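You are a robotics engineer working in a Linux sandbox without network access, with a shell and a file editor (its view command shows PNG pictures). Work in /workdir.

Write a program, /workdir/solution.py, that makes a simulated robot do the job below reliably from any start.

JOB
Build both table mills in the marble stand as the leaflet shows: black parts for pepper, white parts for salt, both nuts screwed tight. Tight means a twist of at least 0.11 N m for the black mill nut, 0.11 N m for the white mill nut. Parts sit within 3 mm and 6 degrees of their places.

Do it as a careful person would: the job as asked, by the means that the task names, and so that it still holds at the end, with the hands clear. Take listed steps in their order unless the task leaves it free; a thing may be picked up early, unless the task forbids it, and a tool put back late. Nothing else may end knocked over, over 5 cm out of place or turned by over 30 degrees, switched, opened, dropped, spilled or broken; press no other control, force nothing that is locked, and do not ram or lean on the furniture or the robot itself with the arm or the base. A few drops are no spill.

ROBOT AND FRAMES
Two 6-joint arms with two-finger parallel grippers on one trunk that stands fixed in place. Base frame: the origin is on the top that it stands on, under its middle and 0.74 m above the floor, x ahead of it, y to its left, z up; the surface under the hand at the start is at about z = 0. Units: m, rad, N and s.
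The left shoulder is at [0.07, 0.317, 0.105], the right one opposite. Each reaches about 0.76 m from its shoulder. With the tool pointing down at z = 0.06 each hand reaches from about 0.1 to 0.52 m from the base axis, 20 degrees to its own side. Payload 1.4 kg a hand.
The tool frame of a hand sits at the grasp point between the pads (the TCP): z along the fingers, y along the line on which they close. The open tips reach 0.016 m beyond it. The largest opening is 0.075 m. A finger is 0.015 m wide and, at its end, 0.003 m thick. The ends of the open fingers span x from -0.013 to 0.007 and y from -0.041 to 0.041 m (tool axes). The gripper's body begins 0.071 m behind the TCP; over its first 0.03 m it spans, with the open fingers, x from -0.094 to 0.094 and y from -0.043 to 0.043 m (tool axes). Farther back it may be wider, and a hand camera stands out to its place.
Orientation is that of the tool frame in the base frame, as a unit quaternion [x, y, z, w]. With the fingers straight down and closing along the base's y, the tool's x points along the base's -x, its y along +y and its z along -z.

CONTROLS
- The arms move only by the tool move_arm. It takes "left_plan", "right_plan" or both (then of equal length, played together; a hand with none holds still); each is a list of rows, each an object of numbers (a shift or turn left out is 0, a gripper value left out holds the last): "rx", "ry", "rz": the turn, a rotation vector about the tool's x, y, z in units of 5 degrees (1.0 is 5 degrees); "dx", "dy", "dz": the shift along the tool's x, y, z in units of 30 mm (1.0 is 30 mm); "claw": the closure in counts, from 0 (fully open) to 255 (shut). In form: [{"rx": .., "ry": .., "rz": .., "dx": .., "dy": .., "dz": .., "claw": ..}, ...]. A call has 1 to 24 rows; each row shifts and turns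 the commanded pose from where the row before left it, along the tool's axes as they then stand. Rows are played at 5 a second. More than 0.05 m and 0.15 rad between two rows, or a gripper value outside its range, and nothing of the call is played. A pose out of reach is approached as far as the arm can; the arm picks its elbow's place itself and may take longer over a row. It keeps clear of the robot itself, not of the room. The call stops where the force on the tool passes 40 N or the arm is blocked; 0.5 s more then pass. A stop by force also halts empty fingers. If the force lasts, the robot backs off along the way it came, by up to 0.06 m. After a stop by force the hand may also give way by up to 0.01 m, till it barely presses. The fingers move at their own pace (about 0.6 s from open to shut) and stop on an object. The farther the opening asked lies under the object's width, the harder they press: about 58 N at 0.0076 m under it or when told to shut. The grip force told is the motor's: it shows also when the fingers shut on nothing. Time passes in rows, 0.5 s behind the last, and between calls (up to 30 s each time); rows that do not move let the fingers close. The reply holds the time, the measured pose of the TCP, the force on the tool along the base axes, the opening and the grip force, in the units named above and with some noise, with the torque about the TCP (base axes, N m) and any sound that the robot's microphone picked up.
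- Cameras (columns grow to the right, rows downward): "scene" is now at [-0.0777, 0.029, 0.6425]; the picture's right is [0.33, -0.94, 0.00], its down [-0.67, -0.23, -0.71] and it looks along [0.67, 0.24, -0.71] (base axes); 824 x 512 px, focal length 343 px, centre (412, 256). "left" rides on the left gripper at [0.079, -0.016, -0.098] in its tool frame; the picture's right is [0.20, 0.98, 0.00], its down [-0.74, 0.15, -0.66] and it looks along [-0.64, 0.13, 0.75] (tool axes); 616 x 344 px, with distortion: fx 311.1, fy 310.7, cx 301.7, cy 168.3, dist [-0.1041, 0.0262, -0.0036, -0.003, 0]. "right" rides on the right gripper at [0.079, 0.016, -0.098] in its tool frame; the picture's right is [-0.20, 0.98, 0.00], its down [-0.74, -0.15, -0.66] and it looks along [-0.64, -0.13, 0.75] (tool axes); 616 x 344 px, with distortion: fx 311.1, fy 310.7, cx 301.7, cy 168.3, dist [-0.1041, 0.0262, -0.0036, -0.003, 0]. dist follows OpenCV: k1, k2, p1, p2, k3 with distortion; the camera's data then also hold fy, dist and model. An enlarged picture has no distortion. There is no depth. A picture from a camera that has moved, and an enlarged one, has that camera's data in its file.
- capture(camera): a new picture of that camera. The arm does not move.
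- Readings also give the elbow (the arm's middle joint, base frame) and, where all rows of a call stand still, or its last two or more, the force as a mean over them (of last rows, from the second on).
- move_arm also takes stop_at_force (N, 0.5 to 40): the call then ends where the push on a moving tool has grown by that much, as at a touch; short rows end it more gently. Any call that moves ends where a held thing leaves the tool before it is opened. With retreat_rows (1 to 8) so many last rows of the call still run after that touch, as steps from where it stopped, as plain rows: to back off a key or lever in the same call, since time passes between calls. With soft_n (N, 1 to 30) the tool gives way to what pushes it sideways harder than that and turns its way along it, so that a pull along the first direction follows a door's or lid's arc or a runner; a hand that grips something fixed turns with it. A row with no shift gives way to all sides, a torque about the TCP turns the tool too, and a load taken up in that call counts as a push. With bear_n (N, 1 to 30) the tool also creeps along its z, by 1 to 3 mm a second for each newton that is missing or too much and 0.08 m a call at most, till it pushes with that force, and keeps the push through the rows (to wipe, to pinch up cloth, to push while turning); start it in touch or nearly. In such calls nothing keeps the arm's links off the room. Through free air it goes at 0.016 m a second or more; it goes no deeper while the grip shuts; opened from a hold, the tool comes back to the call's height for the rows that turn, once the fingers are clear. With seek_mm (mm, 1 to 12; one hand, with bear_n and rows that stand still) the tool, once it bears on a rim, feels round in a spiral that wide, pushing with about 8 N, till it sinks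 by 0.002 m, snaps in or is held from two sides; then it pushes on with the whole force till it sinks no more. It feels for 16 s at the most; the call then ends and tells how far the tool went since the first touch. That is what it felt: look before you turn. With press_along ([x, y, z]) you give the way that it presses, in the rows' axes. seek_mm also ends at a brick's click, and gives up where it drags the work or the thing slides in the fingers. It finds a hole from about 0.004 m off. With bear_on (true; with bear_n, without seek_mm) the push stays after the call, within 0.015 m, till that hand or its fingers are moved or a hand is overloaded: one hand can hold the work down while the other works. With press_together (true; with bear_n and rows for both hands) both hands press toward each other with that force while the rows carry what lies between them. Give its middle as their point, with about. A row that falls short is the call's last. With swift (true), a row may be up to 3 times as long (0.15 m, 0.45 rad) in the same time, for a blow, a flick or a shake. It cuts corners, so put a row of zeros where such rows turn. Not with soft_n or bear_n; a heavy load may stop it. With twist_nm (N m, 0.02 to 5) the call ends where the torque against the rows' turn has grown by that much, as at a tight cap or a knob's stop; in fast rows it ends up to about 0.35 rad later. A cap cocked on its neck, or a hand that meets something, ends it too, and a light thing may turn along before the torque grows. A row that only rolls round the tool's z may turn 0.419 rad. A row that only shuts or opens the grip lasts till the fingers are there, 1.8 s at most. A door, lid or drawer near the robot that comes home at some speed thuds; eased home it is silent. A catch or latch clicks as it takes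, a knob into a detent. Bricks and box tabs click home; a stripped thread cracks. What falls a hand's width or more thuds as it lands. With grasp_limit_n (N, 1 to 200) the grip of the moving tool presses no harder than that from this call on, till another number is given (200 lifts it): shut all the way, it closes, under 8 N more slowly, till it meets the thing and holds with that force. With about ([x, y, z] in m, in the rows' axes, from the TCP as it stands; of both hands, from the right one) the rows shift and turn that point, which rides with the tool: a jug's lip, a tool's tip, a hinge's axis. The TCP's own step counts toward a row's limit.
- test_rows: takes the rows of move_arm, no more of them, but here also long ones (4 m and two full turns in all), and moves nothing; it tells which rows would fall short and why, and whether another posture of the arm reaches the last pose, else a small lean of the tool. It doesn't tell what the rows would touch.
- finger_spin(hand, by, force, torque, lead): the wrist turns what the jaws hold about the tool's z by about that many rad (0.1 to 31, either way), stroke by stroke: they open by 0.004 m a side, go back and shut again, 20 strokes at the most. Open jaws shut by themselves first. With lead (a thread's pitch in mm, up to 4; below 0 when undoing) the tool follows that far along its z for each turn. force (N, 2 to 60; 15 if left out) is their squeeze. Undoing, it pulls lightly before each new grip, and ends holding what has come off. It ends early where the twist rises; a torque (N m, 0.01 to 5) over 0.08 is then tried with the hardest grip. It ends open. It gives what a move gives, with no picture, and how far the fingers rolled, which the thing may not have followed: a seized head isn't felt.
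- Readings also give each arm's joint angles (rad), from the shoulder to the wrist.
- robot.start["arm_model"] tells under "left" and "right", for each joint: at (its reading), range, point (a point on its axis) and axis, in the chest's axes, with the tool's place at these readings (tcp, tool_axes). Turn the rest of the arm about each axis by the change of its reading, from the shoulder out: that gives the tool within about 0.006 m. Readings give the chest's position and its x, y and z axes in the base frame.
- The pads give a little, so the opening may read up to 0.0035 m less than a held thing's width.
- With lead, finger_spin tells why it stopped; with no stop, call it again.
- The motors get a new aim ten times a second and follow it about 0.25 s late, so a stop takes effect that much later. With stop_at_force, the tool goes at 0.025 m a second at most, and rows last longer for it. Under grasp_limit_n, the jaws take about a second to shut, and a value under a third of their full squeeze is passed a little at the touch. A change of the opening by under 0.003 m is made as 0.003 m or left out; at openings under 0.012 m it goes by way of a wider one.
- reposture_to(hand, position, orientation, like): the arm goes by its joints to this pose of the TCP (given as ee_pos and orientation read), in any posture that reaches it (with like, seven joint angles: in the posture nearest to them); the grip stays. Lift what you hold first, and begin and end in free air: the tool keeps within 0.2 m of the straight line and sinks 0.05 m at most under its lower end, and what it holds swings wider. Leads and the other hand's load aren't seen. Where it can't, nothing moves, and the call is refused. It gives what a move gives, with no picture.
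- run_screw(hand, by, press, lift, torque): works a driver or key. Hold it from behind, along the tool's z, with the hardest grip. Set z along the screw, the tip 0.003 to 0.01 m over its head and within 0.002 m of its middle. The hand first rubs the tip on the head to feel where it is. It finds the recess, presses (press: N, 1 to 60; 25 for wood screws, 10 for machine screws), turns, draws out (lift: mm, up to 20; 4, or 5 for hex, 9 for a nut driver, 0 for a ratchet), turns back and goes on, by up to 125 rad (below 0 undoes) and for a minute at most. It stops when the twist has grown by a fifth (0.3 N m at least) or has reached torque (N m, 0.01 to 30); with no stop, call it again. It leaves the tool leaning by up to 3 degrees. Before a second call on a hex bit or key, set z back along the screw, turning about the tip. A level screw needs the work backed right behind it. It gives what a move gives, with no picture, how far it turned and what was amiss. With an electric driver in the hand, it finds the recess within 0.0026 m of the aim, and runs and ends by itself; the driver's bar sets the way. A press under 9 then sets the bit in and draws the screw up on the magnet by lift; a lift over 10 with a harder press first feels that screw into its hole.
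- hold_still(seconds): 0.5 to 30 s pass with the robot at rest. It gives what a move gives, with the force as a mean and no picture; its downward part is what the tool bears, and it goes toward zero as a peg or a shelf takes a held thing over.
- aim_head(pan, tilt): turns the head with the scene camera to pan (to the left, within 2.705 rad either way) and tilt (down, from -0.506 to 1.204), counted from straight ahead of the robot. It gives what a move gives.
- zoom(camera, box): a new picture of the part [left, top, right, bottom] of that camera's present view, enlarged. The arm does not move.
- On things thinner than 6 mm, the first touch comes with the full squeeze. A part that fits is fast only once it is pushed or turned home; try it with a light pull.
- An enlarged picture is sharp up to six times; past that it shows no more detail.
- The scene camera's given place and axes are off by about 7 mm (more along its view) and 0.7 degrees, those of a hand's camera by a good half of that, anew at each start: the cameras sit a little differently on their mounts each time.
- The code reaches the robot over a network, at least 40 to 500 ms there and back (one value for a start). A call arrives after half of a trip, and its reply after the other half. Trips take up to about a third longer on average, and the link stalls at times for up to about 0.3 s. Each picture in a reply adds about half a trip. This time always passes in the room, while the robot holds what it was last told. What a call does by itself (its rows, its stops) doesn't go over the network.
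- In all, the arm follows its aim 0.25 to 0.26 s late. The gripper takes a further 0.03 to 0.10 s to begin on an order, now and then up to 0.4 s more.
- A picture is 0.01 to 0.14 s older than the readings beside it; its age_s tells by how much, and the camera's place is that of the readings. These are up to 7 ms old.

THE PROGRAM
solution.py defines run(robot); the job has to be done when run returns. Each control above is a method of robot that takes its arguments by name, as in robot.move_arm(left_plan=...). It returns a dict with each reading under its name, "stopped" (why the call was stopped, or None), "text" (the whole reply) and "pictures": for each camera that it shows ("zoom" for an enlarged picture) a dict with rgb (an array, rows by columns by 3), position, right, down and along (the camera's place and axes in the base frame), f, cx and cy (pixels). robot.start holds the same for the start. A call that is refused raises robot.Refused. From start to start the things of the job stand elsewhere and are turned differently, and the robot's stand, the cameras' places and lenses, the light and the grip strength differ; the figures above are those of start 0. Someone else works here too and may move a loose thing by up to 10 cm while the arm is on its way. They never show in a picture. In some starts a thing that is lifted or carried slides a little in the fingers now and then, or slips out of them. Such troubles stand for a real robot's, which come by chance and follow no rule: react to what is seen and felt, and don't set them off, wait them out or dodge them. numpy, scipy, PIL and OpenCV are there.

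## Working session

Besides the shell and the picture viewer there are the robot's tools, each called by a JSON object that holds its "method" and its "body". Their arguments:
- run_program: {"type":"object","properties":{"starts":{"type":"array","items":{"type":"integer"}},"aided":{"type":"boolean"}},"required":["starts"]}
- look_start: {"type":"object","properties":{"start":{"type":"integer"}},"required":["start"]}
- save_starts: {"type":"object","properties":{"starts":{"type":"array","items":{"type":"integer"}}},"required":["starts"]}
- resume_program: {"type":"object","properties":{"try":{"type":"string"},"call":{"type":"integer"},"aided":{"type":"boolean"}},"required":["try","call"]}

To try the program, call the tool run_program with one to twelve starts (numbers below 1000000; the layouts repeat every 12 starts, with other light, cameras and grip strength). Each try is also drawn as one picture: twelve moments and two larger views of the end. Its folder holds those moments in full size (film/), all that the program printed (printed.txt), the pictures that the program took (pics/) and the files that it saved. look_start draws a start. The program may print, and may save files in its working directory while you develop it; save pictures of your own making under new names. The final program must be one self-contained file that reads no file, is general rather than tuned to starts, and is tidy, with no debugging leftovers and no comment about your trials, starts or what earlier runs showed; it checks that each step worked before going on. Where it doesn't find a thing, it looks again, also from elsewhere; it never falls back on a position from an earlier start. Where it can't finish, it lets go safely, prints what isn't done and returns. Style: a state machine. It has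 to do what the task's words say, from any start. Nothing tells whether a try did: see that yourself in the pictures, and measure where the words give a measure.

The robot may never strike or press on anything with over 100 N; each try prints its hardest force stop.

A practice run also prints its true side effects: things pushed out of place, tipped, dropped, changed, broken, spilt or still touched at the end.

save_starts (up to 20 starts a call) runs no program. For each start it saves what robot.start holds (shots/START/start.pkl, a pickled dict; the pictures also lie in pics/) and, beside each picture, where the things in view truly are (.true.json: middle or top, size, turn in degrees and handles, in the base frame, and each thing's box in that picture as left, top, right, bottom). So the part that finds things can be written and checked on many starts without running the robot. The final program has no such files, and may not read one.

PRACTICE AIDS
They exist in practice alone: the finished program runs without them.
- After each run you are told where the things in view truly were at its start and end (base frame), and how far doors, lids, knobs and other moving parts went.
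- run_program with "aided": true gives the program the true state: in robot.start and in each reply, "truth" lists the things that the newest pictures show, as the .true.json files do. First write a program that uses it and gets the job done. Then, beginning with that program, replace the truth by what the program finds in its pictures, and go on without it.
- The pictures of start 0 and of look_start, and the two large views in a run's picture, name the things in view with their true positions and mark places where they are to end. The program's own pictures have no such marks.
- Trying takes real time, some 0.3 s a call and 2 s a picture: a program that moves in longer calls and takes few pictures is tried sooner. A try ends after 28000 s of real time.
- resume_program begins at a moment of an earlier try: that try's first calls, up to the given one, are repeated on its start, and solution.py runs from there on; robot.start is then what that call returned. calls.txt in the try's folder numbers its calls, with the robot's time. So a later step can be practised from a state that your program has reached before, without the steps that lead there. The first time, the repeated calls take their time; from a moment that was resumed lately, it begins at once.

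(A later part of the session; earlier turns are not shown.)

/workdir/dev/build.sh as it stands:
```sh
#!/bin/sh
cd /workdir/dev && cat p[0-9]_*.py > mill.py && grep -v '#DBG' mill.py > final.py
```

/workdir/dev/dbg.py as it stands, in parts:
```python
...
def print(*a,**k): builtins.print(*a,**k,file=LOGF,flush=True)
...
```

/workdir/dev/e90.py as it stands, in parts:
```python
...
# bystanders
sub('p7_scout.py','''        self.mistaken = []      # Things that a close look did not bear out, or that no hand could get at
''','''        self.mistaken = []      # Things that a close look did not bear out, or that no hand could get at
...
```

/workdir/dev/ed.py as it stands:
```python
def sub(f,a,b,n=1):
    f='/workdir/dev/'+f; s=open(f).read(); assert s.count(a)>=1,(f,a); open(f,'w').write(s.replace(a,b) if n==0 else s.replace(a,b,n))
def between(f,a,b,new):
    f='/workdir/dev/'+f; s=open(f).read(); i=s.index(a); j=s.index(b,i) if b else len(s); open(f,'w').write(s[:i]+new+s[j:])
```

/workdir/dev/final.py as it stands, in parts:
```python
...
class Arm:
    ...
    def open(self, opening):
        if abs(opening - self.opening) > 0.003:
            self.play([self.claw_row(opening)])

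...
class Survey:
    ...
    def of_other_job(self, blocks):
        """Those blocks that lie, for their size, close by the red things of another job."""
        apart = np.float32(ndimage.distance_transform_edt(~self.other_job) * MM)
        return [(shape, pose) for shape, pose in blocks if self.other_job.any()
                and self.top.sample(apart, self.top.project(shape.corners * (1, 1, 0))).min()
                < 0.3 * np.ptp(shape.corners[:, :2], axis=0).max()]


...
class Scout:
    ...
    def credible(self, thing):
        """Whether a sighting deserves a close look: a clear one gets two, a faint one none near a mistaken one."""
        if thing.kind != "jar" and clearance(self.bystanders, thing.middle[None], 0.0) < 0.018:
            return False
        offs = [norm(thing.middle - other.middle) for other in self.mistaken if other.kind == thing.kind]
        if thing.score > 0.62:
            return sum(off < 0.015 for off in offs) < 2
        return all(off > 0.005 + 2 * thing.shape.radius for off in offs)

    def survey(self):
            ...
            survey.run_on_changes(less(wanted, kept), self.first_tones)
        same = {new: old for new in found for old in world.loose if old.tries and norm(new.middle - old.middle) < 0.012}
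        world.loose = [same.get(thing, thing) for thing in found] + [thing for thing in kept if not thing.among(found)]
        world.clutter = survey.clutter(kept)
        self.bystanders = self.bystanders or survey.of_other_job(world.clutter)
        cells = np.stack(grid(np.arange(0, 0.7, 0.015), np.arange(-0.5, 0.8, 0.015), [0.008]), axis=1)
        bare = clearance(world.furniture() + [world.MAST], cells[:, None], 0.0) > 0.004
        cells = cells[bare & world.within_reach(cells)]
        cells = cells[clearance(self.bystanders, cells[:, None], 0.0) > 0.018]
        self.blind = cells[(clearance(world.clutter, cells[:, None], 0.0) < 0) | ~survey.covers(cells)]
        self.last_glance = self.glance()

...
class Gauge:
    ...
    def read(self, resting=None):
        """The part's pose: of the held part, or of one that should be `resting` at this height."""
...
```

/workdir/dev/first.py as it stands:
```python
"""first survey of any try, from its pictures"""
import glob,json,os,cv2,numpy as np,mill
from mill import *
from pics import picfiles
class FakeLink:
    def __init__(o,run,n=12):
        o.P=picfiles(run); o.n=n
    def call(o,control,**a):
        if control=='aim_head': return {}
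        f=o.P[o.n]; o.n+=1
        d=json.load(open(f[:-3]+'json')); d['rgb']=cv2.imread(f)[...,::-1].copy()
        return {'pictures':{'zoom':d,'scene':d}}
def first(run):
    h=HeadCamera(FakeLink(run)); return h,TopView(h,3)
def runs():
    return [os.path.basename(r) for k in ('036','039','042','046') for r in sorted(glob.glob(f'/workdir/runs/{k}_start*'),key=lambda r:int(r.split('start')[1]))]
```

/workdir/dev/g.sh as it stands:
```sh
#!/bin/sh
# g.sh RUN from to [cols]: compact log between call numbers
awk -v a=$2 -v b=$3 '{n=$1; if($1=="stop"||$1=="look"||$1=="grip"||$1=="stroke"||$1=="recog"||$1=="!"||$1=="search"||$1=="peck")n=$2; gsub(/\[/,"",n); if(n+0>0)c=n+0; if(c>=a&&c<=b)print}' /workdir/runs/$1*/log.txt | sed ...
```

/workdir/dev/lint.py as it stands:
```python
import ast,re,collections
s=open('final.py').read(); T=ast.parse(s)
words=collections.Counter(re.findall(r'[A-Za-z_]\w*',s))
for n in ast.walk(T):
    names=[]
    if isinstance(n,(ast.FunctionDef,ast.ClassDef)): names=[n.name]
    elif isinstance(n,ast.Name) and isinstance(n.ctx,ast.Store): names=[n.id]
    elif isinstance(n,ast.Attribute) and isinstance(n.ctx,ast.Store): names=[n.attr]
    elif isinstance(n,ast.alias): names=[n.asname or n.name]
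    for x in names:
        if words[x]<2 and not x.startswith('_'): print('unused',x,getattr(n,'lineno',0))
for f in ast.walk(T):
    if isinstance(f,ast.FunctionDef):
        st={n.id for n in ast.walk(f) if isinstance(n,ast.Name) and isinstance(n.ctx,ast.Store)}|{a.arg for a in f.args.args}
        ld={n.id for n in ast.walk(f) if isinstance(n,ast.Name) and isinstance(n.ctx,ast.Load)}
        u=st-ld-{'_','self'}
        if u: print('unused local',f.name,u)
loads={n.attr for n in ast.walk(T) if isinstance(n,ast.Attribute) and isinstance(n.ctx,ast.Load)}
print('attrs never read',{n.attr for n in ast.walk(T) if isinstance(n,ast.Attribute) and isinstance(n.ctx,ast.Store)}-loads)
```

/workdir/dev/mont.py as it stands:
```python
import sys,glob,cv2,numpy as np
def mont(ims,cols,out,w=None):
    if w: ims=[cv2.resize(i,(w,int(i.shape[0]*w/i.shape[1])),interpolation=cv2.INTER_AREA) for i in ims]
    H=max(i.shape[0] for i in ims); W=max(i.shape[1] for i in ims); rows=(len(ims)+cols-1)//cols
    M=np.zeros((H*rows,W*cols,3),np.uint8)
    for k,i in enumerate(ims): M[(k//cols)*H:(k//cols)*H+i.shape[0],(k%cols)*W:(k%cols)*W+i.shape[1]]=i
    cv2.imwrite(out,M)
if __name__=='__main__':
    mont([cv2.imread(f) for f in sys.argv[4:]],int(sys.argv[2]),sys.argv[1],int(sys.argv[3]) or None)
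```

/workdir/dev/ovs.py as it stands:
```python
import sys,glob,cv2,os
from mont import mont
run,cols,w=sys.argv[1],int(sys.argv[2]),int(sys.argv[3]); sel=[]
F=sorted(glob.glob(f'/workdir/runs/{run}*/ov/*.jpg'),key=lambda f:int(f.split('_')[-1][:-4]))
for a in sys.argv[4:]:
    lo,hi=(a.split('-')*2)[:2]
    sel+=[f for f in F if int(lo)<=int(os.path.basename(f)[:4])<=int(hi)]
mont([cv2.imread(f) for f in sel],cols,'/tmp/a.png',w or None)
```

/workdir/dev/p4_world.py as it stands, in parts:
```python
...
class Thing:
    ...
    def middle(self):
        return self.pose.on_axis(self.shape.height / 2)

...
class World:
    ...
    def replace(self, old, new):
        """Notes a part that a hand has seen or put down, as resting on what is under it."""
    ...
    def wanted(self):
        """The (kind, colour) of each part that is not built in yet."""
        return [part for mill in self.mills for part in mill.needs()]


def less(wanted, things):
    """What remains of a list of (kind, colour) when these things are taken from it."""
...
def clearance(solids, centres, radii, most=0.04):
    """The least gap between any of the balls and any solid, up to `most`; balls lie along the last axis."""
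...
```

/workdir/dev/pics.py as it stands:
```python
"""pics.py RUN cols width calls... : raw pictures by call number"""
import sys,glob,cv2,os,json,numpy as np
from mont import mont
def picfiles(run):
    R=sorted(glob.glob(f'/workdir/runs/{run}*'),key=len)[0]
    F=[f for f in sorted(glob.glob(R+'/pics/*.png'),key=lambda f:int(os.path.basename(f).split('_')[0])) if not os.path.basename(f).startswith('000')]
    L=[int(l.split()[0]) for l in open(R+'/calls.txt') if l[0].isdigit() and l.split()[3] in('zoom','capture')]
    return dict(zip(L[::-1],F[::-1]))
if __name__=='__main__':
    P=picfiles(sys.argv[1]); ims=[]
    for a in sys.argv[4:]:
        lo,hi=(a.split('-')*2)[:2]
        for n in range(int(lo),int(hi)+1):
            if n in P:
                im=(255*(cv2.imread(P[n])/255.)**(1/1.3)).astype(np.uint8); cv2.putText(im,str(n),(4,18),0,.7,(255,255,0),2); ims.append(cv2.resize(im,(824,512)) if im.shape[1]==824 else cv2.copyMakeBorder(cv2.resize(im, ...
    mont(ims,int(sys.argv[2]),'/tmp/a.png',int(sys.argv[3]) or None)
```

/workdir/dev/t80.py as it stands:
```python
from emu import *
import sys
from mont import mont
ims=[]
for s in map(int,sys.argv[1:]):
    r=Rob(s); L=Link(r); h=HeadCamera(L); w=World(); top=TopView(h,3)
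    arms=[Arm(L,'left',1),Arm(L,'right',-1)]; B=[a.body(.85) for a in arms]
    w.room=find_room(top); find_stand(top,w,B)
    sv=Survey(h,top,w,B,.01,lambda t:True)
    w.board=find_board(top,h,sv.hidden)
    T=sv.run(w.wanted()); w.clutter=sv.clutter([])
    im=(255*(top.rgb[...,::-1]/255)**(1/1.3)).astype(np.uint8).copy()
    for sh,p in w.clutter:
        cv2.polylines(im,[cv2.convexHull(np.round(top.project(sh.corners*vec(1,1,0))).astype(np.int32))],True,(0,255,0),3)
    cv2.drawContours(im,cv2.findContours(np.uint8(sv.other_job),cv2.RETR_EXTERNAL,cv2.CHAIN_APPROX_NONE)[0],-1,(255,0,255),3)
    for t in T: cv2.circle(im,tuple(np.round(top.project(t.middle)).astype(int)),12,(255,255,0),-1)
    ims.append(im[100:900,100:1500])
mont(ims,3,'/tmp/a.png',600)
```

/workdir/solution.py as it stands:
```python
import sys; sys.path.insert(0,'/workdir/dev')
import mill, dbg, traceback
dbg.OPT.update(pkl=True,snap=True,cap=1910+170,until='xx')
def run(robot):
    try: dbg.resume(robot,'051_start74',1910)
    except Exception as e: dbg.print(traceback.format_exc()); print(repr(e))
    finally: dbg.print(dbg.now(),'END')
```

```bash
cd /workdir/dev; sh g.sh 053_start74 1900 2100 200 | head -60; python ovs.py 053_start74 4 420 1910-1990
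```

```text
[1913 t1585 cpu3] PICK left black nut [230.9 415. 13.] lying lean -0.44 side 0.15 open 0.029 hold 0.01
 recog 1917 nut-1.0:0.82/0.82 nut-0.0:0.51/0.47 nut+0.0:0.43/0.40 nut+0.1:0.32/0.22 pale 0.47 warm 0.07 det 0.61 off [-3.5 11.5 1.]
[1922 t1603 cpu6] PICK left black nut [230.9 415. 11.7] upside lean -0.35 side 0.0 open 0.046 hold 0.012
 recog 1926 nut-1.0:0.81/0.82 nut-1.0:0.70/0.69 nut+1.0:0.53/0.48 pale 0.34 warm 0.08 det 0.43 off [-3.3 16.9 5.3]
 look 1929 0.72 d0.3 [4.2 1.1 40.8]
 look 1931 0.73 d0.3 [5. -0.9 17.6]
 look 1933 0.79 d0.4 [4.7 1. 6.]
 look 1935 0.81 d0.4 [4.7 -1.5 6.1]
 grip 1938 [4.7 0. 6.] -> [5.2 -0.3 5.2] [-0.6 0. 0.8] w 0.0247 0.72
[1938 t1619 cpu7] DELIVER
 grip 1941 [5.2 -0.3 5.2] -> [5.6 -0.4 5.1] [-0.6 0. 0.8] w 0.0247 0.78
 stop 1943 row 10 : the force on the tool cha [-0.9 0.2 -0.5]
[1945 t1634 cpu8] SURVEY
 stand [306. 421.9] -92.0 lack [] clutter 10 nuw0.92 nub0.85L
[1972 t1638 cpu17] PICK left black nut [306.7 153.6 13.] lying lean -0.41 side 0.0 open 0.046 hold 0.005
 recog 1975 nut-0.0:0.83/0.85 nut+0.1:0.75/0.76 nut+0.1:0.61/0.60 nut+0.0:0.62/0.62 pale 0.33 warm 0.13 det 0.9 off [-3. -6.8 1.4]
 look 1978 0.68 d0.6 [6.6 2.5 44.1]
 look 1980 0.70 d0.4 [4.9 2.9 21.4]
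 look 1982 0.67 d0.3 [5.6 0. 9.7]
 grip 1985 [5.6 -0. 9.7] -> [5.8 -0.4 9.9] [-0.9 -0. -0.4] w 0.0252 0.6
[1985 t1664 cpu18] DELIVER
 grip 1987 [5.8 -0.4 9.9] -> [5.9 -0.1 9.8] [-0.9 -0. -0.4] w 0.0252 0.61
 stop 1989 row 5 : F [-0.6 0.2 -0.4]
[1991 t1674 cpu18] SURVEY
 stand [306. 421.9] -92.0 lack [] clutter 10 nuw0.92 nub0.82
[2007 t1678 cpu22] PICK left black nut [304.6 91.1 8.5] lean 0.36 side -0.0 open 0.046 hold 0.005
 recog 2010 nut+1.0:0.78/0.79 nut+1.0:0.78/0.79 nut+0.0:0.60/0.60 nut+0.0:0.60/0.59 pale 0.29 warm 0.21 det 0.35 off [-4.8 -13.1 8.4]
 look 2013 0.72 d0.2 [1.7 -1.5 55.1]
 look 2015 0.75 d0.2 [1.8 0.5 33.5]
 look 2017 0.76 d0.2 [0.2 1.2 20.1]
 look 2019 0.75 d0.2 [0.8 1.3 19.5]
 look 2021 0.77 d0.2 [-1.6 0.5 19.4]
 grip 2024 [-1.6 0. 19.4] -> [-1.5 -0.3 20.1] [-0.3 0. -0.9] w 0.0247 0.79
[2024 t1699 cpu24] DELIVER
 2033 G [-2. -8. 172.2] 2.7 true [-2. -7. 172.5 3. 0.] l[-2.2 -7.9 172.3]0.70/0.79 r[-2.9 -11.7 172.3]0.75/0.89 h0.79[-2.1 -8.9 169.6] e[-0.3 -0.8 176.4]
 2037 G [0.2 0.1 158.9] 1.5 true [0. 0. 159.5 1. 0.] l[-0.1 -0.3 159.3]0.76/0.81 r[-1.1 -4. 159.2]0.75/0.86 h0.75[0.1 -0.5 156.1] e[-0.8 -0.2 159.6]
 2041 G [-0.7 -0.5 156.6] 0.6 true [-1. 0. 156.5 1. 0.] l[-0.7 -0.4 156.6]0.77/0.81 r[-2.1 -4.7 157.]0.79/0.79 h0.77[-1.4 -2.2 154.4] e[0. -0.9 156.7]
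 2045 G [-0.5 -0.3 145.8] 0.1 true [0. 0. 146.5 0. 0.] l[-0.5 -0.1 145.7]0.77/0.78 r[-1.9 -4. 146.3]0.77/0.81 h0.76[-1.1 -2. 144.] e[-0.8 0.4 145.5]
 peck 2045 ok [-0.5 -0.3] play 1.2 next [-0.2 0.]
 2051 G [-0.4 -0.2 145.7] 0.5 true [1. 1. 145.5 1. 1.] l[-0.5 -0.2 145.7]0.80/0.77 r[-0.6 -0.8 145.8]0.81/0.79 h0.61[0.5 -0.7 145.7] e[-1.2 1.5 146.6]
 2055 G [0.1 0.3 145.7] 0.3 true [0. 0. 145.5 0. 0.] l[-0.3 0.6 146.]0.68/0.77 r[0. 0.3 145.6]0.76/0.74
the nut of the pepper mill is in place
[2056 t1736 cpu30] SCREW
 2061 G [0.1 0. 145.8] 0.3 true [0. 0. 145.5 0. 0.] l[0.1 0.2 145.7]0.83/0.76
 2062 G [0.1 0. 145.9] 0.3 true [0. 0. 145.5 0. 0.] l[0.1 0.3 145.6]0.84/0.75
 2064 G [0. 0. 145.7] 0.2 true [0. 0. 145.5 0. 0.] l[0.1 0.5 145.4]0.73/0.77
 stroke 2066 145.71 0 False 1.6 [-2.4 -0.6 -2.2] [-0.01, -0.02, -0.02] [('b', 345.0, 3.0)]
 2067 G [-0.1 0.1 145.5] 0.2 true [0. 0. 145.5 0. 0.] l[-0.2 0.2 145.3]0.72/0.76
 stroke 2069 145.45 0 False 1.6 [-0.4 -0.4 -1.2] [-0.03, 0.02, 0.03] [('b', 258.0, 1.0)]
 2070 G [-0.2 0.1 145.2] 0.2 true [0. 0. 145.5 0. 0.] l[-0.3 0.2 145.2]0.75/0.76
 stroke 2072 145.25 0 False 1.6 [-1.1 -0.5 -1.1] [0.01, -0.03, -0.04] [('b', 176.0, -5.0)]
 2073 G [-0.1 0.1 144.7] 0.3 true [0. 0. 145.5 0. 0.] l[-0.1 0.6 144.3]0.69/0.77
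 stroke 2074 144.68 0 False 1.6 [-1.8 -0.8 -1.] [-0.03, -0.03, -0.04] [('b', 100.0, -17.0)]
 2075 G [0. 0. 144.7] 0.2 true [0. 0. 144.5 0. 0.] l[0. 0.2 144.6]0.70/0.77
 stroke 2077 144.74 0 False 1.6 [-1.7 -0.6 -0.8] [-0.02, -0.03, 0.03] [('b', 19.0, -21.0)]
 2078 G [0. 0. 144.5] 0.3 true [0. 0. 144.5 0. 0.] l[0. -0.1 144.6]0.72/0.75
 stroke 2080 144.47 0 False 1.6 [-1.4 -0.1 -0.3] [-0.02, -0.06, -0.04] [('b', 296.0, -24.0)]
Traceback (most recent call last):
 File "solution.py", line 5, in run
 try: dbg.resume(robot,'051_start74',1910)
```

```bash
cd /workdir/dev; python - <<'E'
s=open('t80.py').read()
s=s.replace("for sh,p in w.clutter:","for sh,p in sv.of_other_job(w.clutter):")
s=s.replace("    im=(255","    By=sv.of_other_job(w.clutter); print(s,len(w.clutter),len(By),round(min(clearance(By,t.middle[None],0.,most=.2) for t in T),3),less(w.wanted(),T))\n    im=(255")
open('t80.py','w').write(s)
E
python t80.py 12 16 18 19 20 22 | cut -c1-100
cat > t83.py <<'E'
from first import *
P=picfiles('051_start74')
for n,px in ((2503,(310,185)),(2510,(310,215)),(2554,(310,110)),(2597,(310,215)),(2471,(300,140))):
    im=cv2.imread(P[n]).astype(float); r=(im[...,2]-im[...,0])/(im[...,2]+im[...,0]+20); x,y=px
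    print(n,np.median(r[y-30:y+30,x-50:x+50]).round(2),np.median(r[:, :100]).round(2))
E
python t83.py
```

```text
12 10 9 0.092 []
16 9 8 0.09 []
18 8 7 0.115 []
19 7 7 0.084 []
20 7 7 0.108 []
22 11 9 0.129 []
2503 0.58 0.29
2510 0.56 0.3
2554 0.57 0.33
2597 0.57 0.31
2471 0.45 0.31
```

View /tmp/a.png

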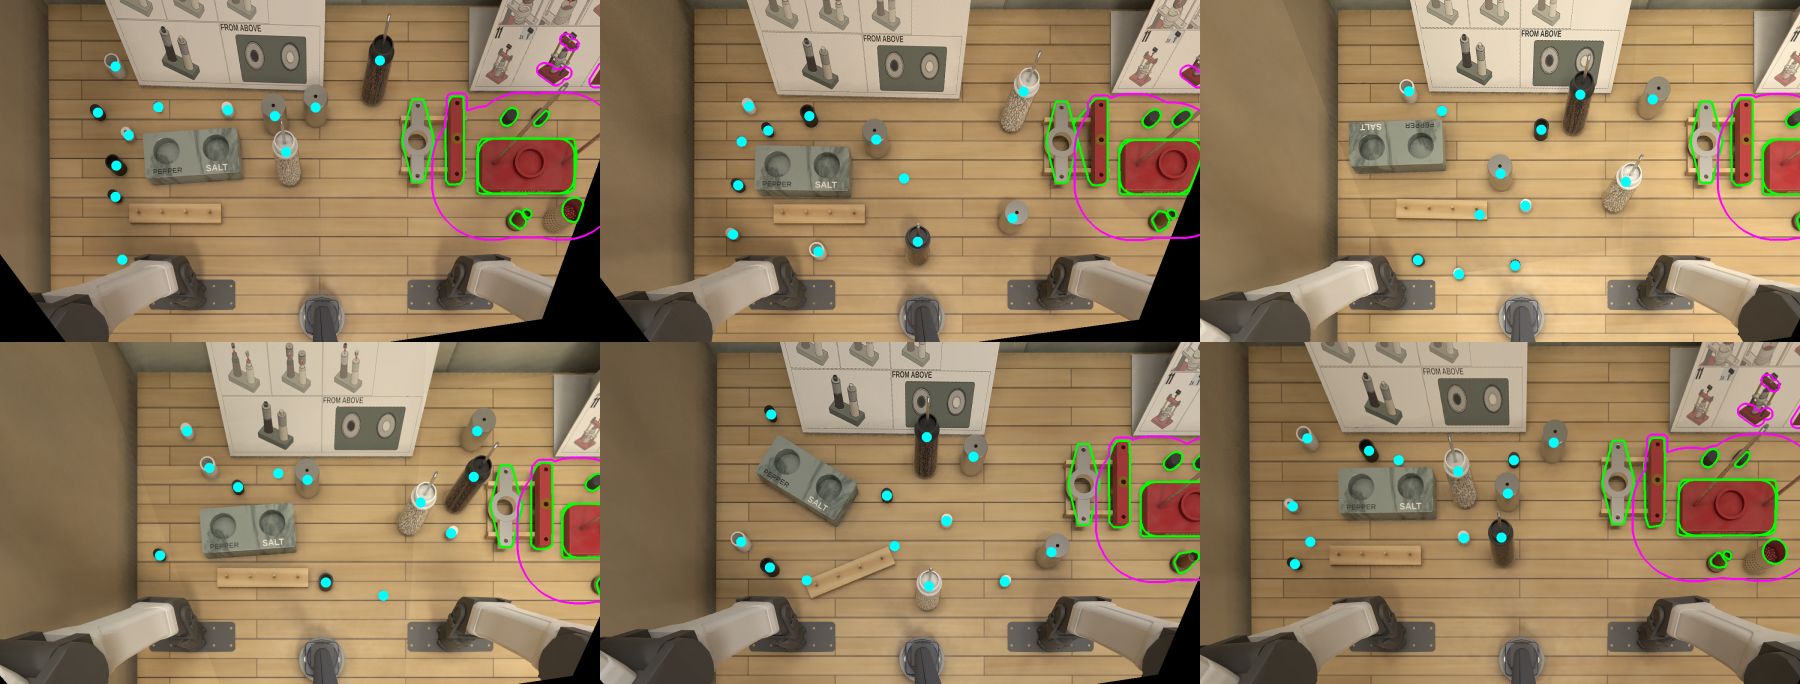

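```bash
cd /workdir/dev; python - <<'E'
from ed import *
sub('p7_scout.py','thing.middle[None], 0.0) < 0.018:','thing.middle[None], 0.0) < 0.022:')
sub('p7_scout.py','cells[:, None], 0.0) > 0.018]','cells[:, None], 0.0) > 0.022]')
E
sh build.sh; python lint.py; awk 'length>120' final.py; grep -c DBG final.py; cp final.py ../solution.py; mkdir -p bak15; cp p*_*.py final.py bak15/; cd ../runs; du -sh --apparent-size . 2>/dev/null; for d in 051_start7[35-7] 051_start8* 039_* 042_* ; do rm -rf $d/pics; done; df -h /workdir | tail -1
```

```text
unused local votes {'guess'}
unused local try_out {'lying', 'kinds'}
attrs never read set()
0
61G	.
/dev/vda        252G   56G   27G  68% /
```

{"method": "run_program", "body": {"starts": [126,127,128,129,130,131,132,133,134]}}

```text
start 126: the program ran to its end; ended at 1656 s after 1009 calls; force stops 0; side effects: none; picture: runs/054_start126/film.png
truly, at the start (base frame, m): marble mill stand middle [0.395, 0.281, 0.013], turned 92.0 degrees; peppercorn jar middle [0.456, -0.12, 0.074], turned 90.0 degrees; mill spring middle [0.238, 0.095, 0.017], turned -112.0 degrees; black grinding ring middle [0.436, -0.045, 0.012], turned 68.0 degrees; black grinding cone middle [0.125, 0.014, 0.01], turned -112.0 degrees; steel mill crown middle [0.493, -0.294, 0.025], turned 43.0 degrees; rock salt jar middle [0.276, -0.214, 0.074], turned 151.0 degrees; mill spring middle [0.483, 0.184, 0.008], turned 120.0 degrees; white grinding ring middle [0.524, 0.258, 0.012], turned 119.0 degrees; white grinding cone middle [0.105, 0.143, 0.01], turned 12.0 degrees; steel mill crown middle [0.326, 0.047, 0.025], turned 95.0 degrees; black mill nut middle [0.138, 0.237, 0.009], turned -56.0 degrees; white mill nut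 middle [0.263, -0.009, 0.009], turned -8.0 degrees; mill parts board middle [0.256, 0.184, 0.01], turned -91.0 degrees; funnel bridge middle [0.4, -0.415, 0.018], turned 0.0 degrees; bar rest middle [0.4, -0.455, 0.007], turned 0.0 degrees
truly, at the end (base frame, m): marble mill stand middle [0.396, 0.281, 0.013], turned 92.0 degrees; peppercorn jar middle [0.391, 0.227, 0.086], turned 92.0 degrees; steel mill crown middle [0.39, 0.226, 0.127], turned 130.0 degrees; rock salt jar middle [0.387, 0.337, 0.086], turned 171.0 degrees; mill spring middle [0.388, 0.337, 0.116], turned 104.0 degrees; white grinding ring middle [0.387, 0.338, 0.12], turned 166.0 degrees; steel mill crown middle [0.387, 0.337, 0.127], turned 131.0 degrees; black mill nut middle [0.391, 0.227, 0.16], turned -3.0 degrees; white mill nut middle [0.387, 0.337, 0.16], turned 64.0 degrees
pick: the left hand has lost its hold of the white jar
the jar of the salt mill is in place
the jar of the pepper mill is in place
the spring of the salt mill is in place
the spring of the pepper mill is in place
the ring of the salt mill is in place
the ring of the pepper mill is in place
the cone of the salt mill is in place
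the cone of the pepper mill is in place
the crown of the salt mill is in place
the crown of the pepper mill is in place
the nut of the salt mill is in place
the nut of the salt mill is tight
the nut of the pepper mill is in place
the nut of the pepper mill is tight
both mills are built

start 127: the program ran to its end; ended at 1589 s after 1530 calls; force stops 0; side effects: none; picture: runs/054_start127/film.png
truly, at the start (base frame, m): marble mill stand middle [0.298, 0.165, 0.013], turned -86.0 degrees; peppercorn jar middle [0.372, -0.311, 0.074], turned -87.0 degrees; mill spring middle [0.153, -0.142, 0.008], turned -138.0 degrees; black grinding ring middle [0.182, -0.01, 0.012], turned 141.0 degrees; black grinding cone middle [0.245, 0.37, 0.01], turned 9.0 degrees; steel mill crown middle [0.516, -0.348, 0.025], turned -107.0 degrees; rock salt jar middle [0.32, -0.203, 0.074], turned -126.0 degrees; mill spring middle [0.434, 0.099, 0.008], turned -103.0 degrees; white grinding ring middle [0.444, 0.256, 0.012], turned 126.0 degrees; white grinding cone middle [0.296, -0.297, 0.01], turned 10.0 degrees; steel mill crown middle [0.406, 0.032, 0.025], turned -177.0 degrees; black mill nut middle [0.402, 0.192, 0.009], turned 132.0 degrees; white mill nut middle [0.531, 0.309, 0.009], turned 131.0 degrees; funnel bridge middle [0.35, -0.415, 0.018], turned 0.0 degrees; bar rest middle [0.35, -0.455, 0.007], turned 0.0 degrees; red crossbar middle [0.35, -0.5, 0.021], turned 0.0 degrees
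truly, at the end (base frame, m): marble mill stand middle [0.299, 0.165, 0.013], turned -86.0 degrees; peppercorn jar middle [0.304, 0.22, 0.086], turned 103.0 degrees; steel mill crown middle [0.304, 0.22, 0.127], turned 107.0 degrees; rock salt jar middle [0.19, -0.113, 0.026], turned -84.0 degrees; mill spring middle [0.22, -0.109, 0.025], turned -85.0 degrees; white grinding ring middle [0.225, -0.109, 0.024], turned 90.0 degrees; steel mill crown middle [0.232, -0.108, 0.026], turned -84.0 degrees; black mill nut middle [0.304, 0.22, 0.16], turned -43.0 degrees; white mill nut middle [0.269, -0.104, 0.025], turned 94.0 degrees
the jar of the pepper mill is in place
the jar of the salt mill is in place
the spring of the pepper mill is in place
the spring of the salt mill is in place
the ring of the pepper mill is in place
the ring of the salt mill is in place
the cone of the pepper mill is in place
the cone of the salt mill is in place
deliver: the left arm stopped in row 5 (left hand): the held thing left the tool
the crown of the pepper mill is in place
the crown of the salt mill is in place
the nut of the pepper mill is in place
the nut of the pepper mill is tight
fit_in: the nut keeps catching on the salt mill
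fit_in: the nut did not take the thread of the salt mill
deliver: the right arm fell short of its goal
deliver: the right arm fell short of its goal
deliver: the right arm did not get to where it was sent
deliver: the right arm stopped in row 3 (right hand): the arm was blocked (hand on something outside)
deliver: the right arm stopped in row 2 (right hand): the arm was blocked (hand on something outside)
deliver: the right arm fell short of its goal
deliver: the right arm did not get to where it was sent
deliver: the right arm fell short of its goal
deliver: the right arm did not get to where it was sent
deliver: the right arm fell short of its goal
not done: the salt mill lacks its nut

start 128: the program ran to its end; ended at 1544 s after 1089 calls; force stops 0; side effects: none; picture: runs/054_start128/film.png
truly, at the start (base frame, m): marble mill stand middle [0.412, 0.259, 0.013], turned -122.0 degrees; peppercorn jar middle [0.455, -0.009, 0.074], turned -128.0 degrees; mill spring middle [0.27, 0.062, 0.006], turned 26.0 degrees; black grinding ring middle [0.216, 0.347, 0.012], turned -115.0 degrees; black grinding cone middle [0.571, 0.346, 0.01], turned 92.0 degrees; steel mill crown middle [0.46, -0.116, 0.025], turned 2.0 degrees; rock salt jar middle [0.146, -0.013, 0.074], turned 91.0 degrees; mill spring middle [0.184, 0.26, 0.017], turned -70.0 degrees; white grinding ring middle [0.275, 0.412, 0.012], turned -28.0 degrees; white grinding cone middle [0.185, -0.191, 0.01], turned -79.0 degrees; steel mill crown middle [0.244, -0.291, 0.025], turned -5.0 degrees; black mill nut middle [0.385, 0.08, 0.009], turned -74.0 degrees; white mill nut middle [0.326, -0.057, 0.009], turned -21.0 degrees; funnel bridge middle [0.4, -0.365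, 0.018], turned 0.0 degrees; bar rest middle [0.4, -0.405, 0.007], turned 0.0 degrees; red crossbar middle [0.4, -0.45, 0.021], turned 0.0 degrees
truly, at the end (base frame, m): marble mill stand middle [0.413, 0.259, 0.013], turned -122.0 degrees; peppercorn jar middle [0.45, 0.302, 0.086], turned 163.0 degrees; black grinding cone middle [0.45, 0.303, 0.134], turned 23.0 degrees; steel mill crown middle [0.45, 0.302, 0.127], turned -52.0 degrees; rock salt jar middle [0.392, 0.208, 0.086], turned 17.0 degrees; steel mill crown middle [0.392, 0.208, 0.127], turned -79.0 degrees; black mill nut middle [0.45, 0.302, 0.16], turned -141.0 degrees; white mill nut middle [0.392, 0.208, 0.16], turned -98.0 degrees
the jar of the pepper mill is in place
the jar of the salt mill is in place
the spring of the pepper mill is in place
pick: the steel spring does not stand as it seemed to
the spring of the salt mill is in place
the ring of the pepper mill is in place
the ring of the salt mill is in place
the cone of the pepper mill is in place
the cone of the salt mill is in place
the crown of the pepper mill is in place
the crown of the salt mill is in place
the nut of the pepper mill is in place
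the nut of the pepper mill is tight
the nut of the salt mill is in place
the nut of the salt mill is tight
both mills are built

start 129: the program ran to its end; ended at 1518 s after 1080 calls; force stops 0; side effects: none; picture: runs/054_start129/film.png
truly, at the start (base frame, m): marble mill stand middle [0.33, 0.273, 0.013], turned -87.0 degrees; peppercorn jar middle [0.365, 0.026, 0.074], turned -91.0 degrees; mill spring middle [0.532, 0.458, 0.008], turned 140.0 degrees; steel mill crown middle [0.494, -0.123, 0.025], turned -122.0 degrees; rock salt jar middle [0.219, 0.049, 0.074], turned -175.0 degrees; mill spring middle [0.391, 0.133, 0.008], turned 48.0 degrees; white grinding cone middle [0.223, 0.119, 0.01], turned 154.0 degrees; steel mill crown middle [0.11, -0.091, 0.025], turned 122.0 degrees; black mill nut middle [0.287, 0.121, 0.009], turned 44.0 degrees; white mill nut middle [0.116, 0.209, 0.009], turned -85.0 degrees; funnel bridge middle [0.35, -0.265, 0.018], turned 0.0 degrees; red crossbar middle [0.35, -0.35, 0.021], turned 0.0 degrees; bar rest middle [0.35, -0.305, 0.007], turned 0.0 degrees; black thumb nut middle [0.415, -0.48, 0.009], turned -180.0 degrees; leaflet middle [0.577, 0.147, 0.133], turned -89.0 degrees; mill parts board middle [0.195, 0.285, 0.01], turned -90.0 degrees
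truly, at the end (base frame, m): marble mill stand middle [0.331, 0.273, 0.013], turned -87.0 degrees; peppercorn jar middle [0.338, 0.329, 0.086], turned -74.0 degrees; steel mill crown middle [0.342, 0.219, 0.127], turned -157.0 degrees; rock salt jar middle [0.342, 0.219, 0.086], turned -173.0 degrees; mill spring middle [0.342, 0.22, 0.116], turned -70.0 degrees; steel mill crown middle [0.337, 0.329, 0.127], turned -158.0 degrees; black mill nut middle [0.338, 0.329, 0.16], turned 94.0 degrees; white mill nut middle [0.342, 0.219, 0.16], turned -97.0 degrees
the jar of the pepper mill is in place
the jar of the salt mill is in place
pick: the steel spring was lost from sight
the spring of the pepper mill is in place
the spring of the salt mill is in place
the ring of the pepper mill is in place
the ring of the salt mill is in place
the cone of the pepper mill is in place
the cone of the salt mill is in place
the crown of the pepper mill is in place
the crown of the salt mill is in place
the nut of the pepper mill is in place
the nut of the pepper mill is tight
the nut of the salt mill is in place
the nut of the salt mill is tight
both mills are built

start 130: the program ran to its end; ended at 1365 s after 910 calls; force stops 0; side effects: none; picture: runs/054_start130/film.png
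truly, at the start (base frame, m): marble mill stand middle [0.38, 0.301, 0.013], turned -89.0 degrees; peppercorn jar middle [0.246, 0.042, 0.074], turned -123.0 degrees; mill spring middle [0.461, 0.28, 0.008], turned 32.0 degrees; black grinding ring middle [0.478, 0.346, 0.012], turned -82.0 degrees; black grinding cone middle [0.223, 0.517, 0.01], turned 115.0 degrees; steel mill crown middle [0.484, -0.071, 0.025], turned 144.0 degrees; rock salt jar middle [0.38, 0.129, 0.074], turned 36.0 degrees; white grinding ring middle [0.506, 0.484, 0.012], turned -66.0 degrees; white grinding cone middle [0.355, 0.521, 0.01], turned -179.0 degrees; steel mill crown middle [0.373, 0.031, 0.025], turned 41.0 degrees; black mill nut middle [0.46, 0.017, 0.009], turned -135.0 degrees; white mill nut middle [0.284, 0.132, 0.009], turned -8.0 degrees; red crossbar middle [0.4, -0.3, 0.021], turned 0.0 degrees; bar rest middle [0.4, -0.255, 0.007], turned 0.0 degrees; funnel bridge middle [0.4, -0.215, 0.018], turned 0.0 degrees; black thumb nut middle [0.465, -0.43, 0.009], turned -180.0 degrees
truly, at the end (base frame, m): marble mill stand middle [0.38, 0.301, 0.013], turned -89.0 degrees; peppercorn jar middle [0.388, 0.358, 0.086], turned 84.0 degrees; mill spring middle [0.39, 0.248, 0.116], turned 12.0 degrees; black grinding ring middle [0.388, 0.357, 0.12], turned 18.0 degrees; steel mill crown middle [0.39, 0.248, 0.127], turned 85.0 degrees; rock salt jar middle [0.39, 0.247, 0.086], turned -31.0 degrees; white grinding ring middle [0.389, 0.247, 0.12], turned -173.0 degrees; white grinding cone middle [0.389, 0.248, 0.134], turned 44.0 degrees; steel mill crown middle [0.388, 0.358, 0.127], turned -100.0 degrees; black mill nut middle [0.388, 0.358, 0.16], turned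 103.0 degrees; white mill nut middle [0.39, 0.247, 0.16], turned -49.0 degrees
the jar of the pepper mill is in place
the jar of the salt mill is in place
the spring of the pepper mill is in place
the spring of the salt mill is in place
the ring of the pepper mill is in place
the ring of the salt mill is in place
the cone of the pepper mill is in place
the cone of the salt mill is in place
the crown of the pepper mill is in place
the crown of the salt mill is in place
the nut of the pepper mill is in place
the nut of the pepper mill is tight
the nut of the salt mill is in place
the nut of the salt mill is tight
both mills are built

start 131: the program ran to its end; ended at 1575 s after 1018 calls; force stops 0; side effects: none; picture: runs/054_start131/film.png
truly, at the start (base frame, m): marble mill stand middle [0.384, 0.333, 0.013], turned -99.0 degrees; peppercorn jar middle [0.432, 0.147, 0.074], turned -21.0 degrees; mill spring middle [0.512, 0.507, 0.008], turned 72.0 degrees; black grinding ring middle [0.318, 0.162, 0.012], turned 78.0 degrees; black grinding cone middle [0.215, 0.566, 0.01], turned -12.0 degrees; steel mill crown middle [0.508, -0.095, 0.025], turned 36.0 degrees; rock salt jar middle [0.363, 0.064, 0.074], turned -89.0 degrees; mill spring middle [0.374, 0.512, 0.008], turned -35.0 degrees; white grinding ring middle [0.149, 0.389, 0.012], turned -16.0 degrees; white grinding cone middle [0.432, 0.513, 0.01], turned 147.0 degrees; steel mill crown middle [0.19, 0.129, 0.025], turned 83.0 degrees; black mill nut middle [0.126, 0.201, 0.009], turned -10.0 degrees; white mill nut middle [0.429, 0.033, 0.009], turned -45.0 degrees; red crossbar middle [0.4, -0.3, 0.021], turned 0.0 degrees; bar rest middle [0.4, -0.255, 0.007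], turned 0.0 degrees; funnel bridge middle [0.4, -0.215, 0.018], turned 0.0 degrees
truly, at the end (base frame, m): marble mill stand middle [0.385, 0.333, 0.013], turned -100.0 degrees; peppercorn jar middle [0.403, 0.386, 0.086], turned -73.0 degrees; mill spring middle [0.404, 0.386, 0.116], turned -13.0 degrees; black grinding cone middle [0.404, 0.386, 0.134], turned -140.0 degrees; steel mill crown middle [0.385, 0.279, 0.127], turned -91.0 degrees; rock salt jar middle [0.385, 0.278, 0.086], turned 151.0 degrees; mill spring middle [0.385, 0.279, 0.116], turned 138.0 degrees; white grinding ring middle [0.385, 0.278, 0.12], turned 46.0 degrees; white grinding cone middle [0.385, 0.279, 0.134], turned -42.0 degrees; steel mill crown middle [0.404, 0.386, 0.127], turned 17.0 degrees; black mill nut middle [0.403, 0.386, 0.16], turned -93.0 degrees; white mill nut middle [0.385, 0.278, 0.16], turned -146.0 degrees
the jar of the pepper mill is in place
the jar of the salt mill is in place
the spring of the pepper mill is in place
the spring of the salt mill is in place
the ring of the pepper mill is in place
the ring of the salt mill is in place
the cone of the pepper mill is in place
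the cone of the salt mill is in place
the crown of the pepper mill is in place
the crown of the salt mill is in place
the nut of the pepper mill is in place
the nut of the pepper mill is tight
the nut of the salt mill is in place
the nut of the salt mill is tight
both mills are built

start 132: the program ran to its end; ended at 1559 s after 1055 calls; force stops 0; side effects: none; picture: runs/054_start132/film.png
truly, at the start (base frame, m): marble mill stand middle [0.369, 0.289, 0.013], turned -86.0 degrees; peppercorn jar middle [0.52, -0.117, 0.074], turned 154.0 degrees; mill spring middle [0.138, 0.457, 0.008], turned 65.0 degrees; black grinding ring middle [0.351, 0.465, 0.012], turned -31.0 degrees; black grinding cone middle [0.281, 0.469, 0.01], turned 119.0 degrees; steel mill crown middle [0.451, 0.103, 0.025], turned 59.0 degrees; rock salt jar middle [0.335, 0.073, 0.074], turned -123.0 degrees; mill spring middle [0.487, 0.372, 0.008], turned -167.0 degrees; white grinding ring middle [0.574, 0.466, 0.012], turned 4.0 degrees; white grinding cone middle [0.421, 0.439, 0.01], turned -165.0 degrees; steel mill crown middle [0.47, 0.013, 0.025], turned 148.0 degrees; black mill nut middle [0.473, 0.509, 0.009], turned -36.0 degrees; white mill nut middle [0.479, 0.214, 0.009], turned -27.0 degrees; red crossbar middle [0.4, -0.3, 0.021], turned 0.0 degrees; bar rest middle [0.4, -0.255, 0.007], turned 0.0 degrees; funnel bridge middle [0.4, -0.215, 0.018], turned 0.0 degrees
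truly, at the end (base frame, m): marble mill stand middle [0.37, 0.289, 0.013], turned -86.0 degrees; peppercorn jar middle [0.375, 0.346, 0.086], turned 163.0 degrees; mill spring middle [0.382, 0.236, 0.116], turned 67.0 degrees; black grinding ring middle [0.374, 0.346, 0.12], turned -152.0 degrees; steel mill crown middle [0.382, 0.236, 0.127], turned -175.0 degrees; rock salt jar middle [0.382, 0.236, 0.086], turned 17.0 degrees; white grinding ring middle [0.382, 0.236, 0.12], turned 144.0 degrees; steel mill crown middle [0.375, 0.345, 0.127], turned 111.0 degrees; black mill nut middle [0.375, 0.346, 0.16], turned -130.0 degrees; white mill nut middle [0.382, 0.236, 0.16], turned 32.0 degrees
the jar of the pepper mill is in place
the jar of the salt mill is in place
the spring of the pepper mill is in place
the spring of the salt mill is in place
the ring of the pepper mill is in place
the ring of the salt mill is in place
the cone of the pepper mill is in place
the cone of the salt mill is in place
the crown of the pepper mill is in place
the crown of the salt mill is in place
the nut of the pepper mill is in place
the nut of the pepper mill is tight
the nut of the salt mill is in place
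the nut of the salt mill is tight
both mills are built

start 133: the program ran to its end; ended at 1229 s after 948 calls; force stops 0; side effects: none; picture: runs/054_start133/film.png
truly, at the start (base frame, m): marble mill stand middle [0.312, 0.384, 0.013], turned -88.0 degrees; peppercorn jar middle [0.242, 0.067, 0.074], turned -109.0 degrees; mill spring middle [0.375, 0.201, 0.008], turned 155.0 degrees; black grinding ring middle [0.216, 0.576, 0.012], turned -27.0 degrees; black grinding cone middle [0.235, 0.187, 0.01], turned -142.0 degrees; steel mill crown middle [0.332, 0.037, 0.025], turned -16.0 degrees; rock salt jar middle [0.148, 0.178, 0.074], turned 73.0 degrees; mill spring middle [0.14, 0.485, 0.008], turned 35.0 degrees; white grinding ring middle [0.413, 0.468, 0.012], turned 43.0 degrees; white grinding cone middle [0.294, 0.238, 0.01], turned 167.0 degrees; steel mill crown middle [0.333, 0.143, 0.025], turned 11.0 degrees; black mill nut middle [0.325, 0.584, 0.009], turned -145.0 degrees; white mill nut middle [0.447, 0.168, 0.009], turned 34.0 degrees; red crossbar middle [0.35, -0.25, 0.021], turned 0.0 degrees; black thumb nut middle [0.415, -0.38, 0.009], turned -180.0 degrees; bar rest middle [0.35, -0.205, 0.007], turned 0.0 degrees
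truly, at the end (base frame, m): marble mill stand middle [0.313, 0.384, 0.013], turned -88.0 degrees; peppercorn jar middle [0.32, 0.441, 0.086], turned 126.0 degrees; mill spring middle [0.323, 0.33, 0.116], turned -12.0 degrees; steel mill crown middle [0.324, 0.331, 0.127], turned -65.0 degrees; rock salt jar middle [0.324, 0.33, 0.086], turned -3.0 degrees; white grinding ring middle [0.323, 0.331, 0.12], turned -152.0 degrees; steel mill crown middle [0.32, 0.441, 0.127], turned -102.0 degrees; black mill nut middle [0.32, 0.441, 0.16], turned 46.0 degrees; white mill nut middle [0.324, 0.33, 0.16], turned -18.0 degrees
the jar of the pepper mill is in place
the jar of the salt mill is in place
the spring of the pepper mill is in place
the spring of the salt mill is in place
the ring of the pepper mill is in place
the ring of the salt mill is in place
the cone of the pepper mill is in place
the cone of the salt mill is in place
the crown of the pepper mill is in place
the crown of the salt mill is in place
the nut of the pepper mill is in place
the nut of the pepper mill is tight
the nut of the salt mill is in place
the nut of the salt mill is tight
both mills are built

start 134: the program ran to its end; ended at 1462 s after 1046 calls; force stops 0; side effects: none; picture: runs/054_start134/film.png
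truly, at the start (base frame, m): marble mill stand middle [0.304, 0.42, 0.013], turned -92.0 degrees; peppercorn jar middle [0.406, 0.322, 0.074], turned -6.0 degrees; mill spring middle [0.357, 0.159, 0.008], turned -17.0 degrees; black grinding ring middle [0.275, 0.624, 0.012], turned -71.0 degrees; black grinding cone middle [0.127, 0.495, 0.01], turned -115.0 degrees; steel mill crown middle [0.31, 0.053, 0.025], turned -144.0 degrees; rock salt jar middle [0.137, -0.029, 0.074], turned 165.0 degrees; mill spring middle [0.56, 0.514, 0.008], turned 93.0 degrees; white grinding ring middle [0.35, 0.582, 0.012], turned -179.0 degrees; white grinding cone middle [0.393, 0.078, 0.01], turned -159.0 degrees; steel mill crown middle [0.338, 0.236, 0.025], turned 138.0 degrees; white mill nut middle [0.414, 0.225, 0.009], turned 76.0 degrees; red crossbar middle [0.35, -0.25, 0.021], turned 0.0 degrees; black thumb nut middle [0.415, -0.38, 0.009], turned -180.0 degrees; bar rest middle [0.35, -0.205, 0.007], turned 0.0 degrees; funnel bridge middle [0.35, -0.165, 0.018], turned 0.0 degrees
truly, at the end (base frame, m): marble mill stand middle [0.305, 0.42, 0.013], turned -92.0 degrees; peppercorn jar middle [0.315, 0.476, 0.086], turned -169.0 degrees; black grinding ring middle [0.316, 0.476, 0.12], turned 84.0 degrees; black grinding cone middle [0.315, 0.476, 0.134], turned 81.0 degrees; steel mill crown middle [0.315, 0.475, 0.127], turned 117.0 degrees; rock salt jar middle [0.312, 0.366, 0.086], turned 86.0 degrees; mill spring middle [0.312, 0.366, 0.116], turned -37.0 degrees; white grinding ring middle [0.312, 0.366, 0.12], turned -1.0 degrees; steel mill crown middle [0.312, 0.365, 0.127], turned 1.0 degrees; black mill nut middle [0.315, 0.476, 0.16],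 turned 12.0 degrees; white mill nut middle [0.312, 0.366, 0.16], turned -40.0 degrees
the jar of the pepper mill is in place
the jar of the salt mill is in place
the spring of the pepper mill is in place
the spring of the salt mill is in place
the ring of the pepper mill is in place
the ring of the salt mill is in place
the cone of the pepper mill is in place
the cone of the salt mill is in place
the crown of the pepper mill is in place
the crown of the salt mill is in place
the nut of the pepper mill is in place
the nut of the pepper mill is tight
the nut of the salt mill is in place
the nut of the salt mill is tight
both mills are built
```

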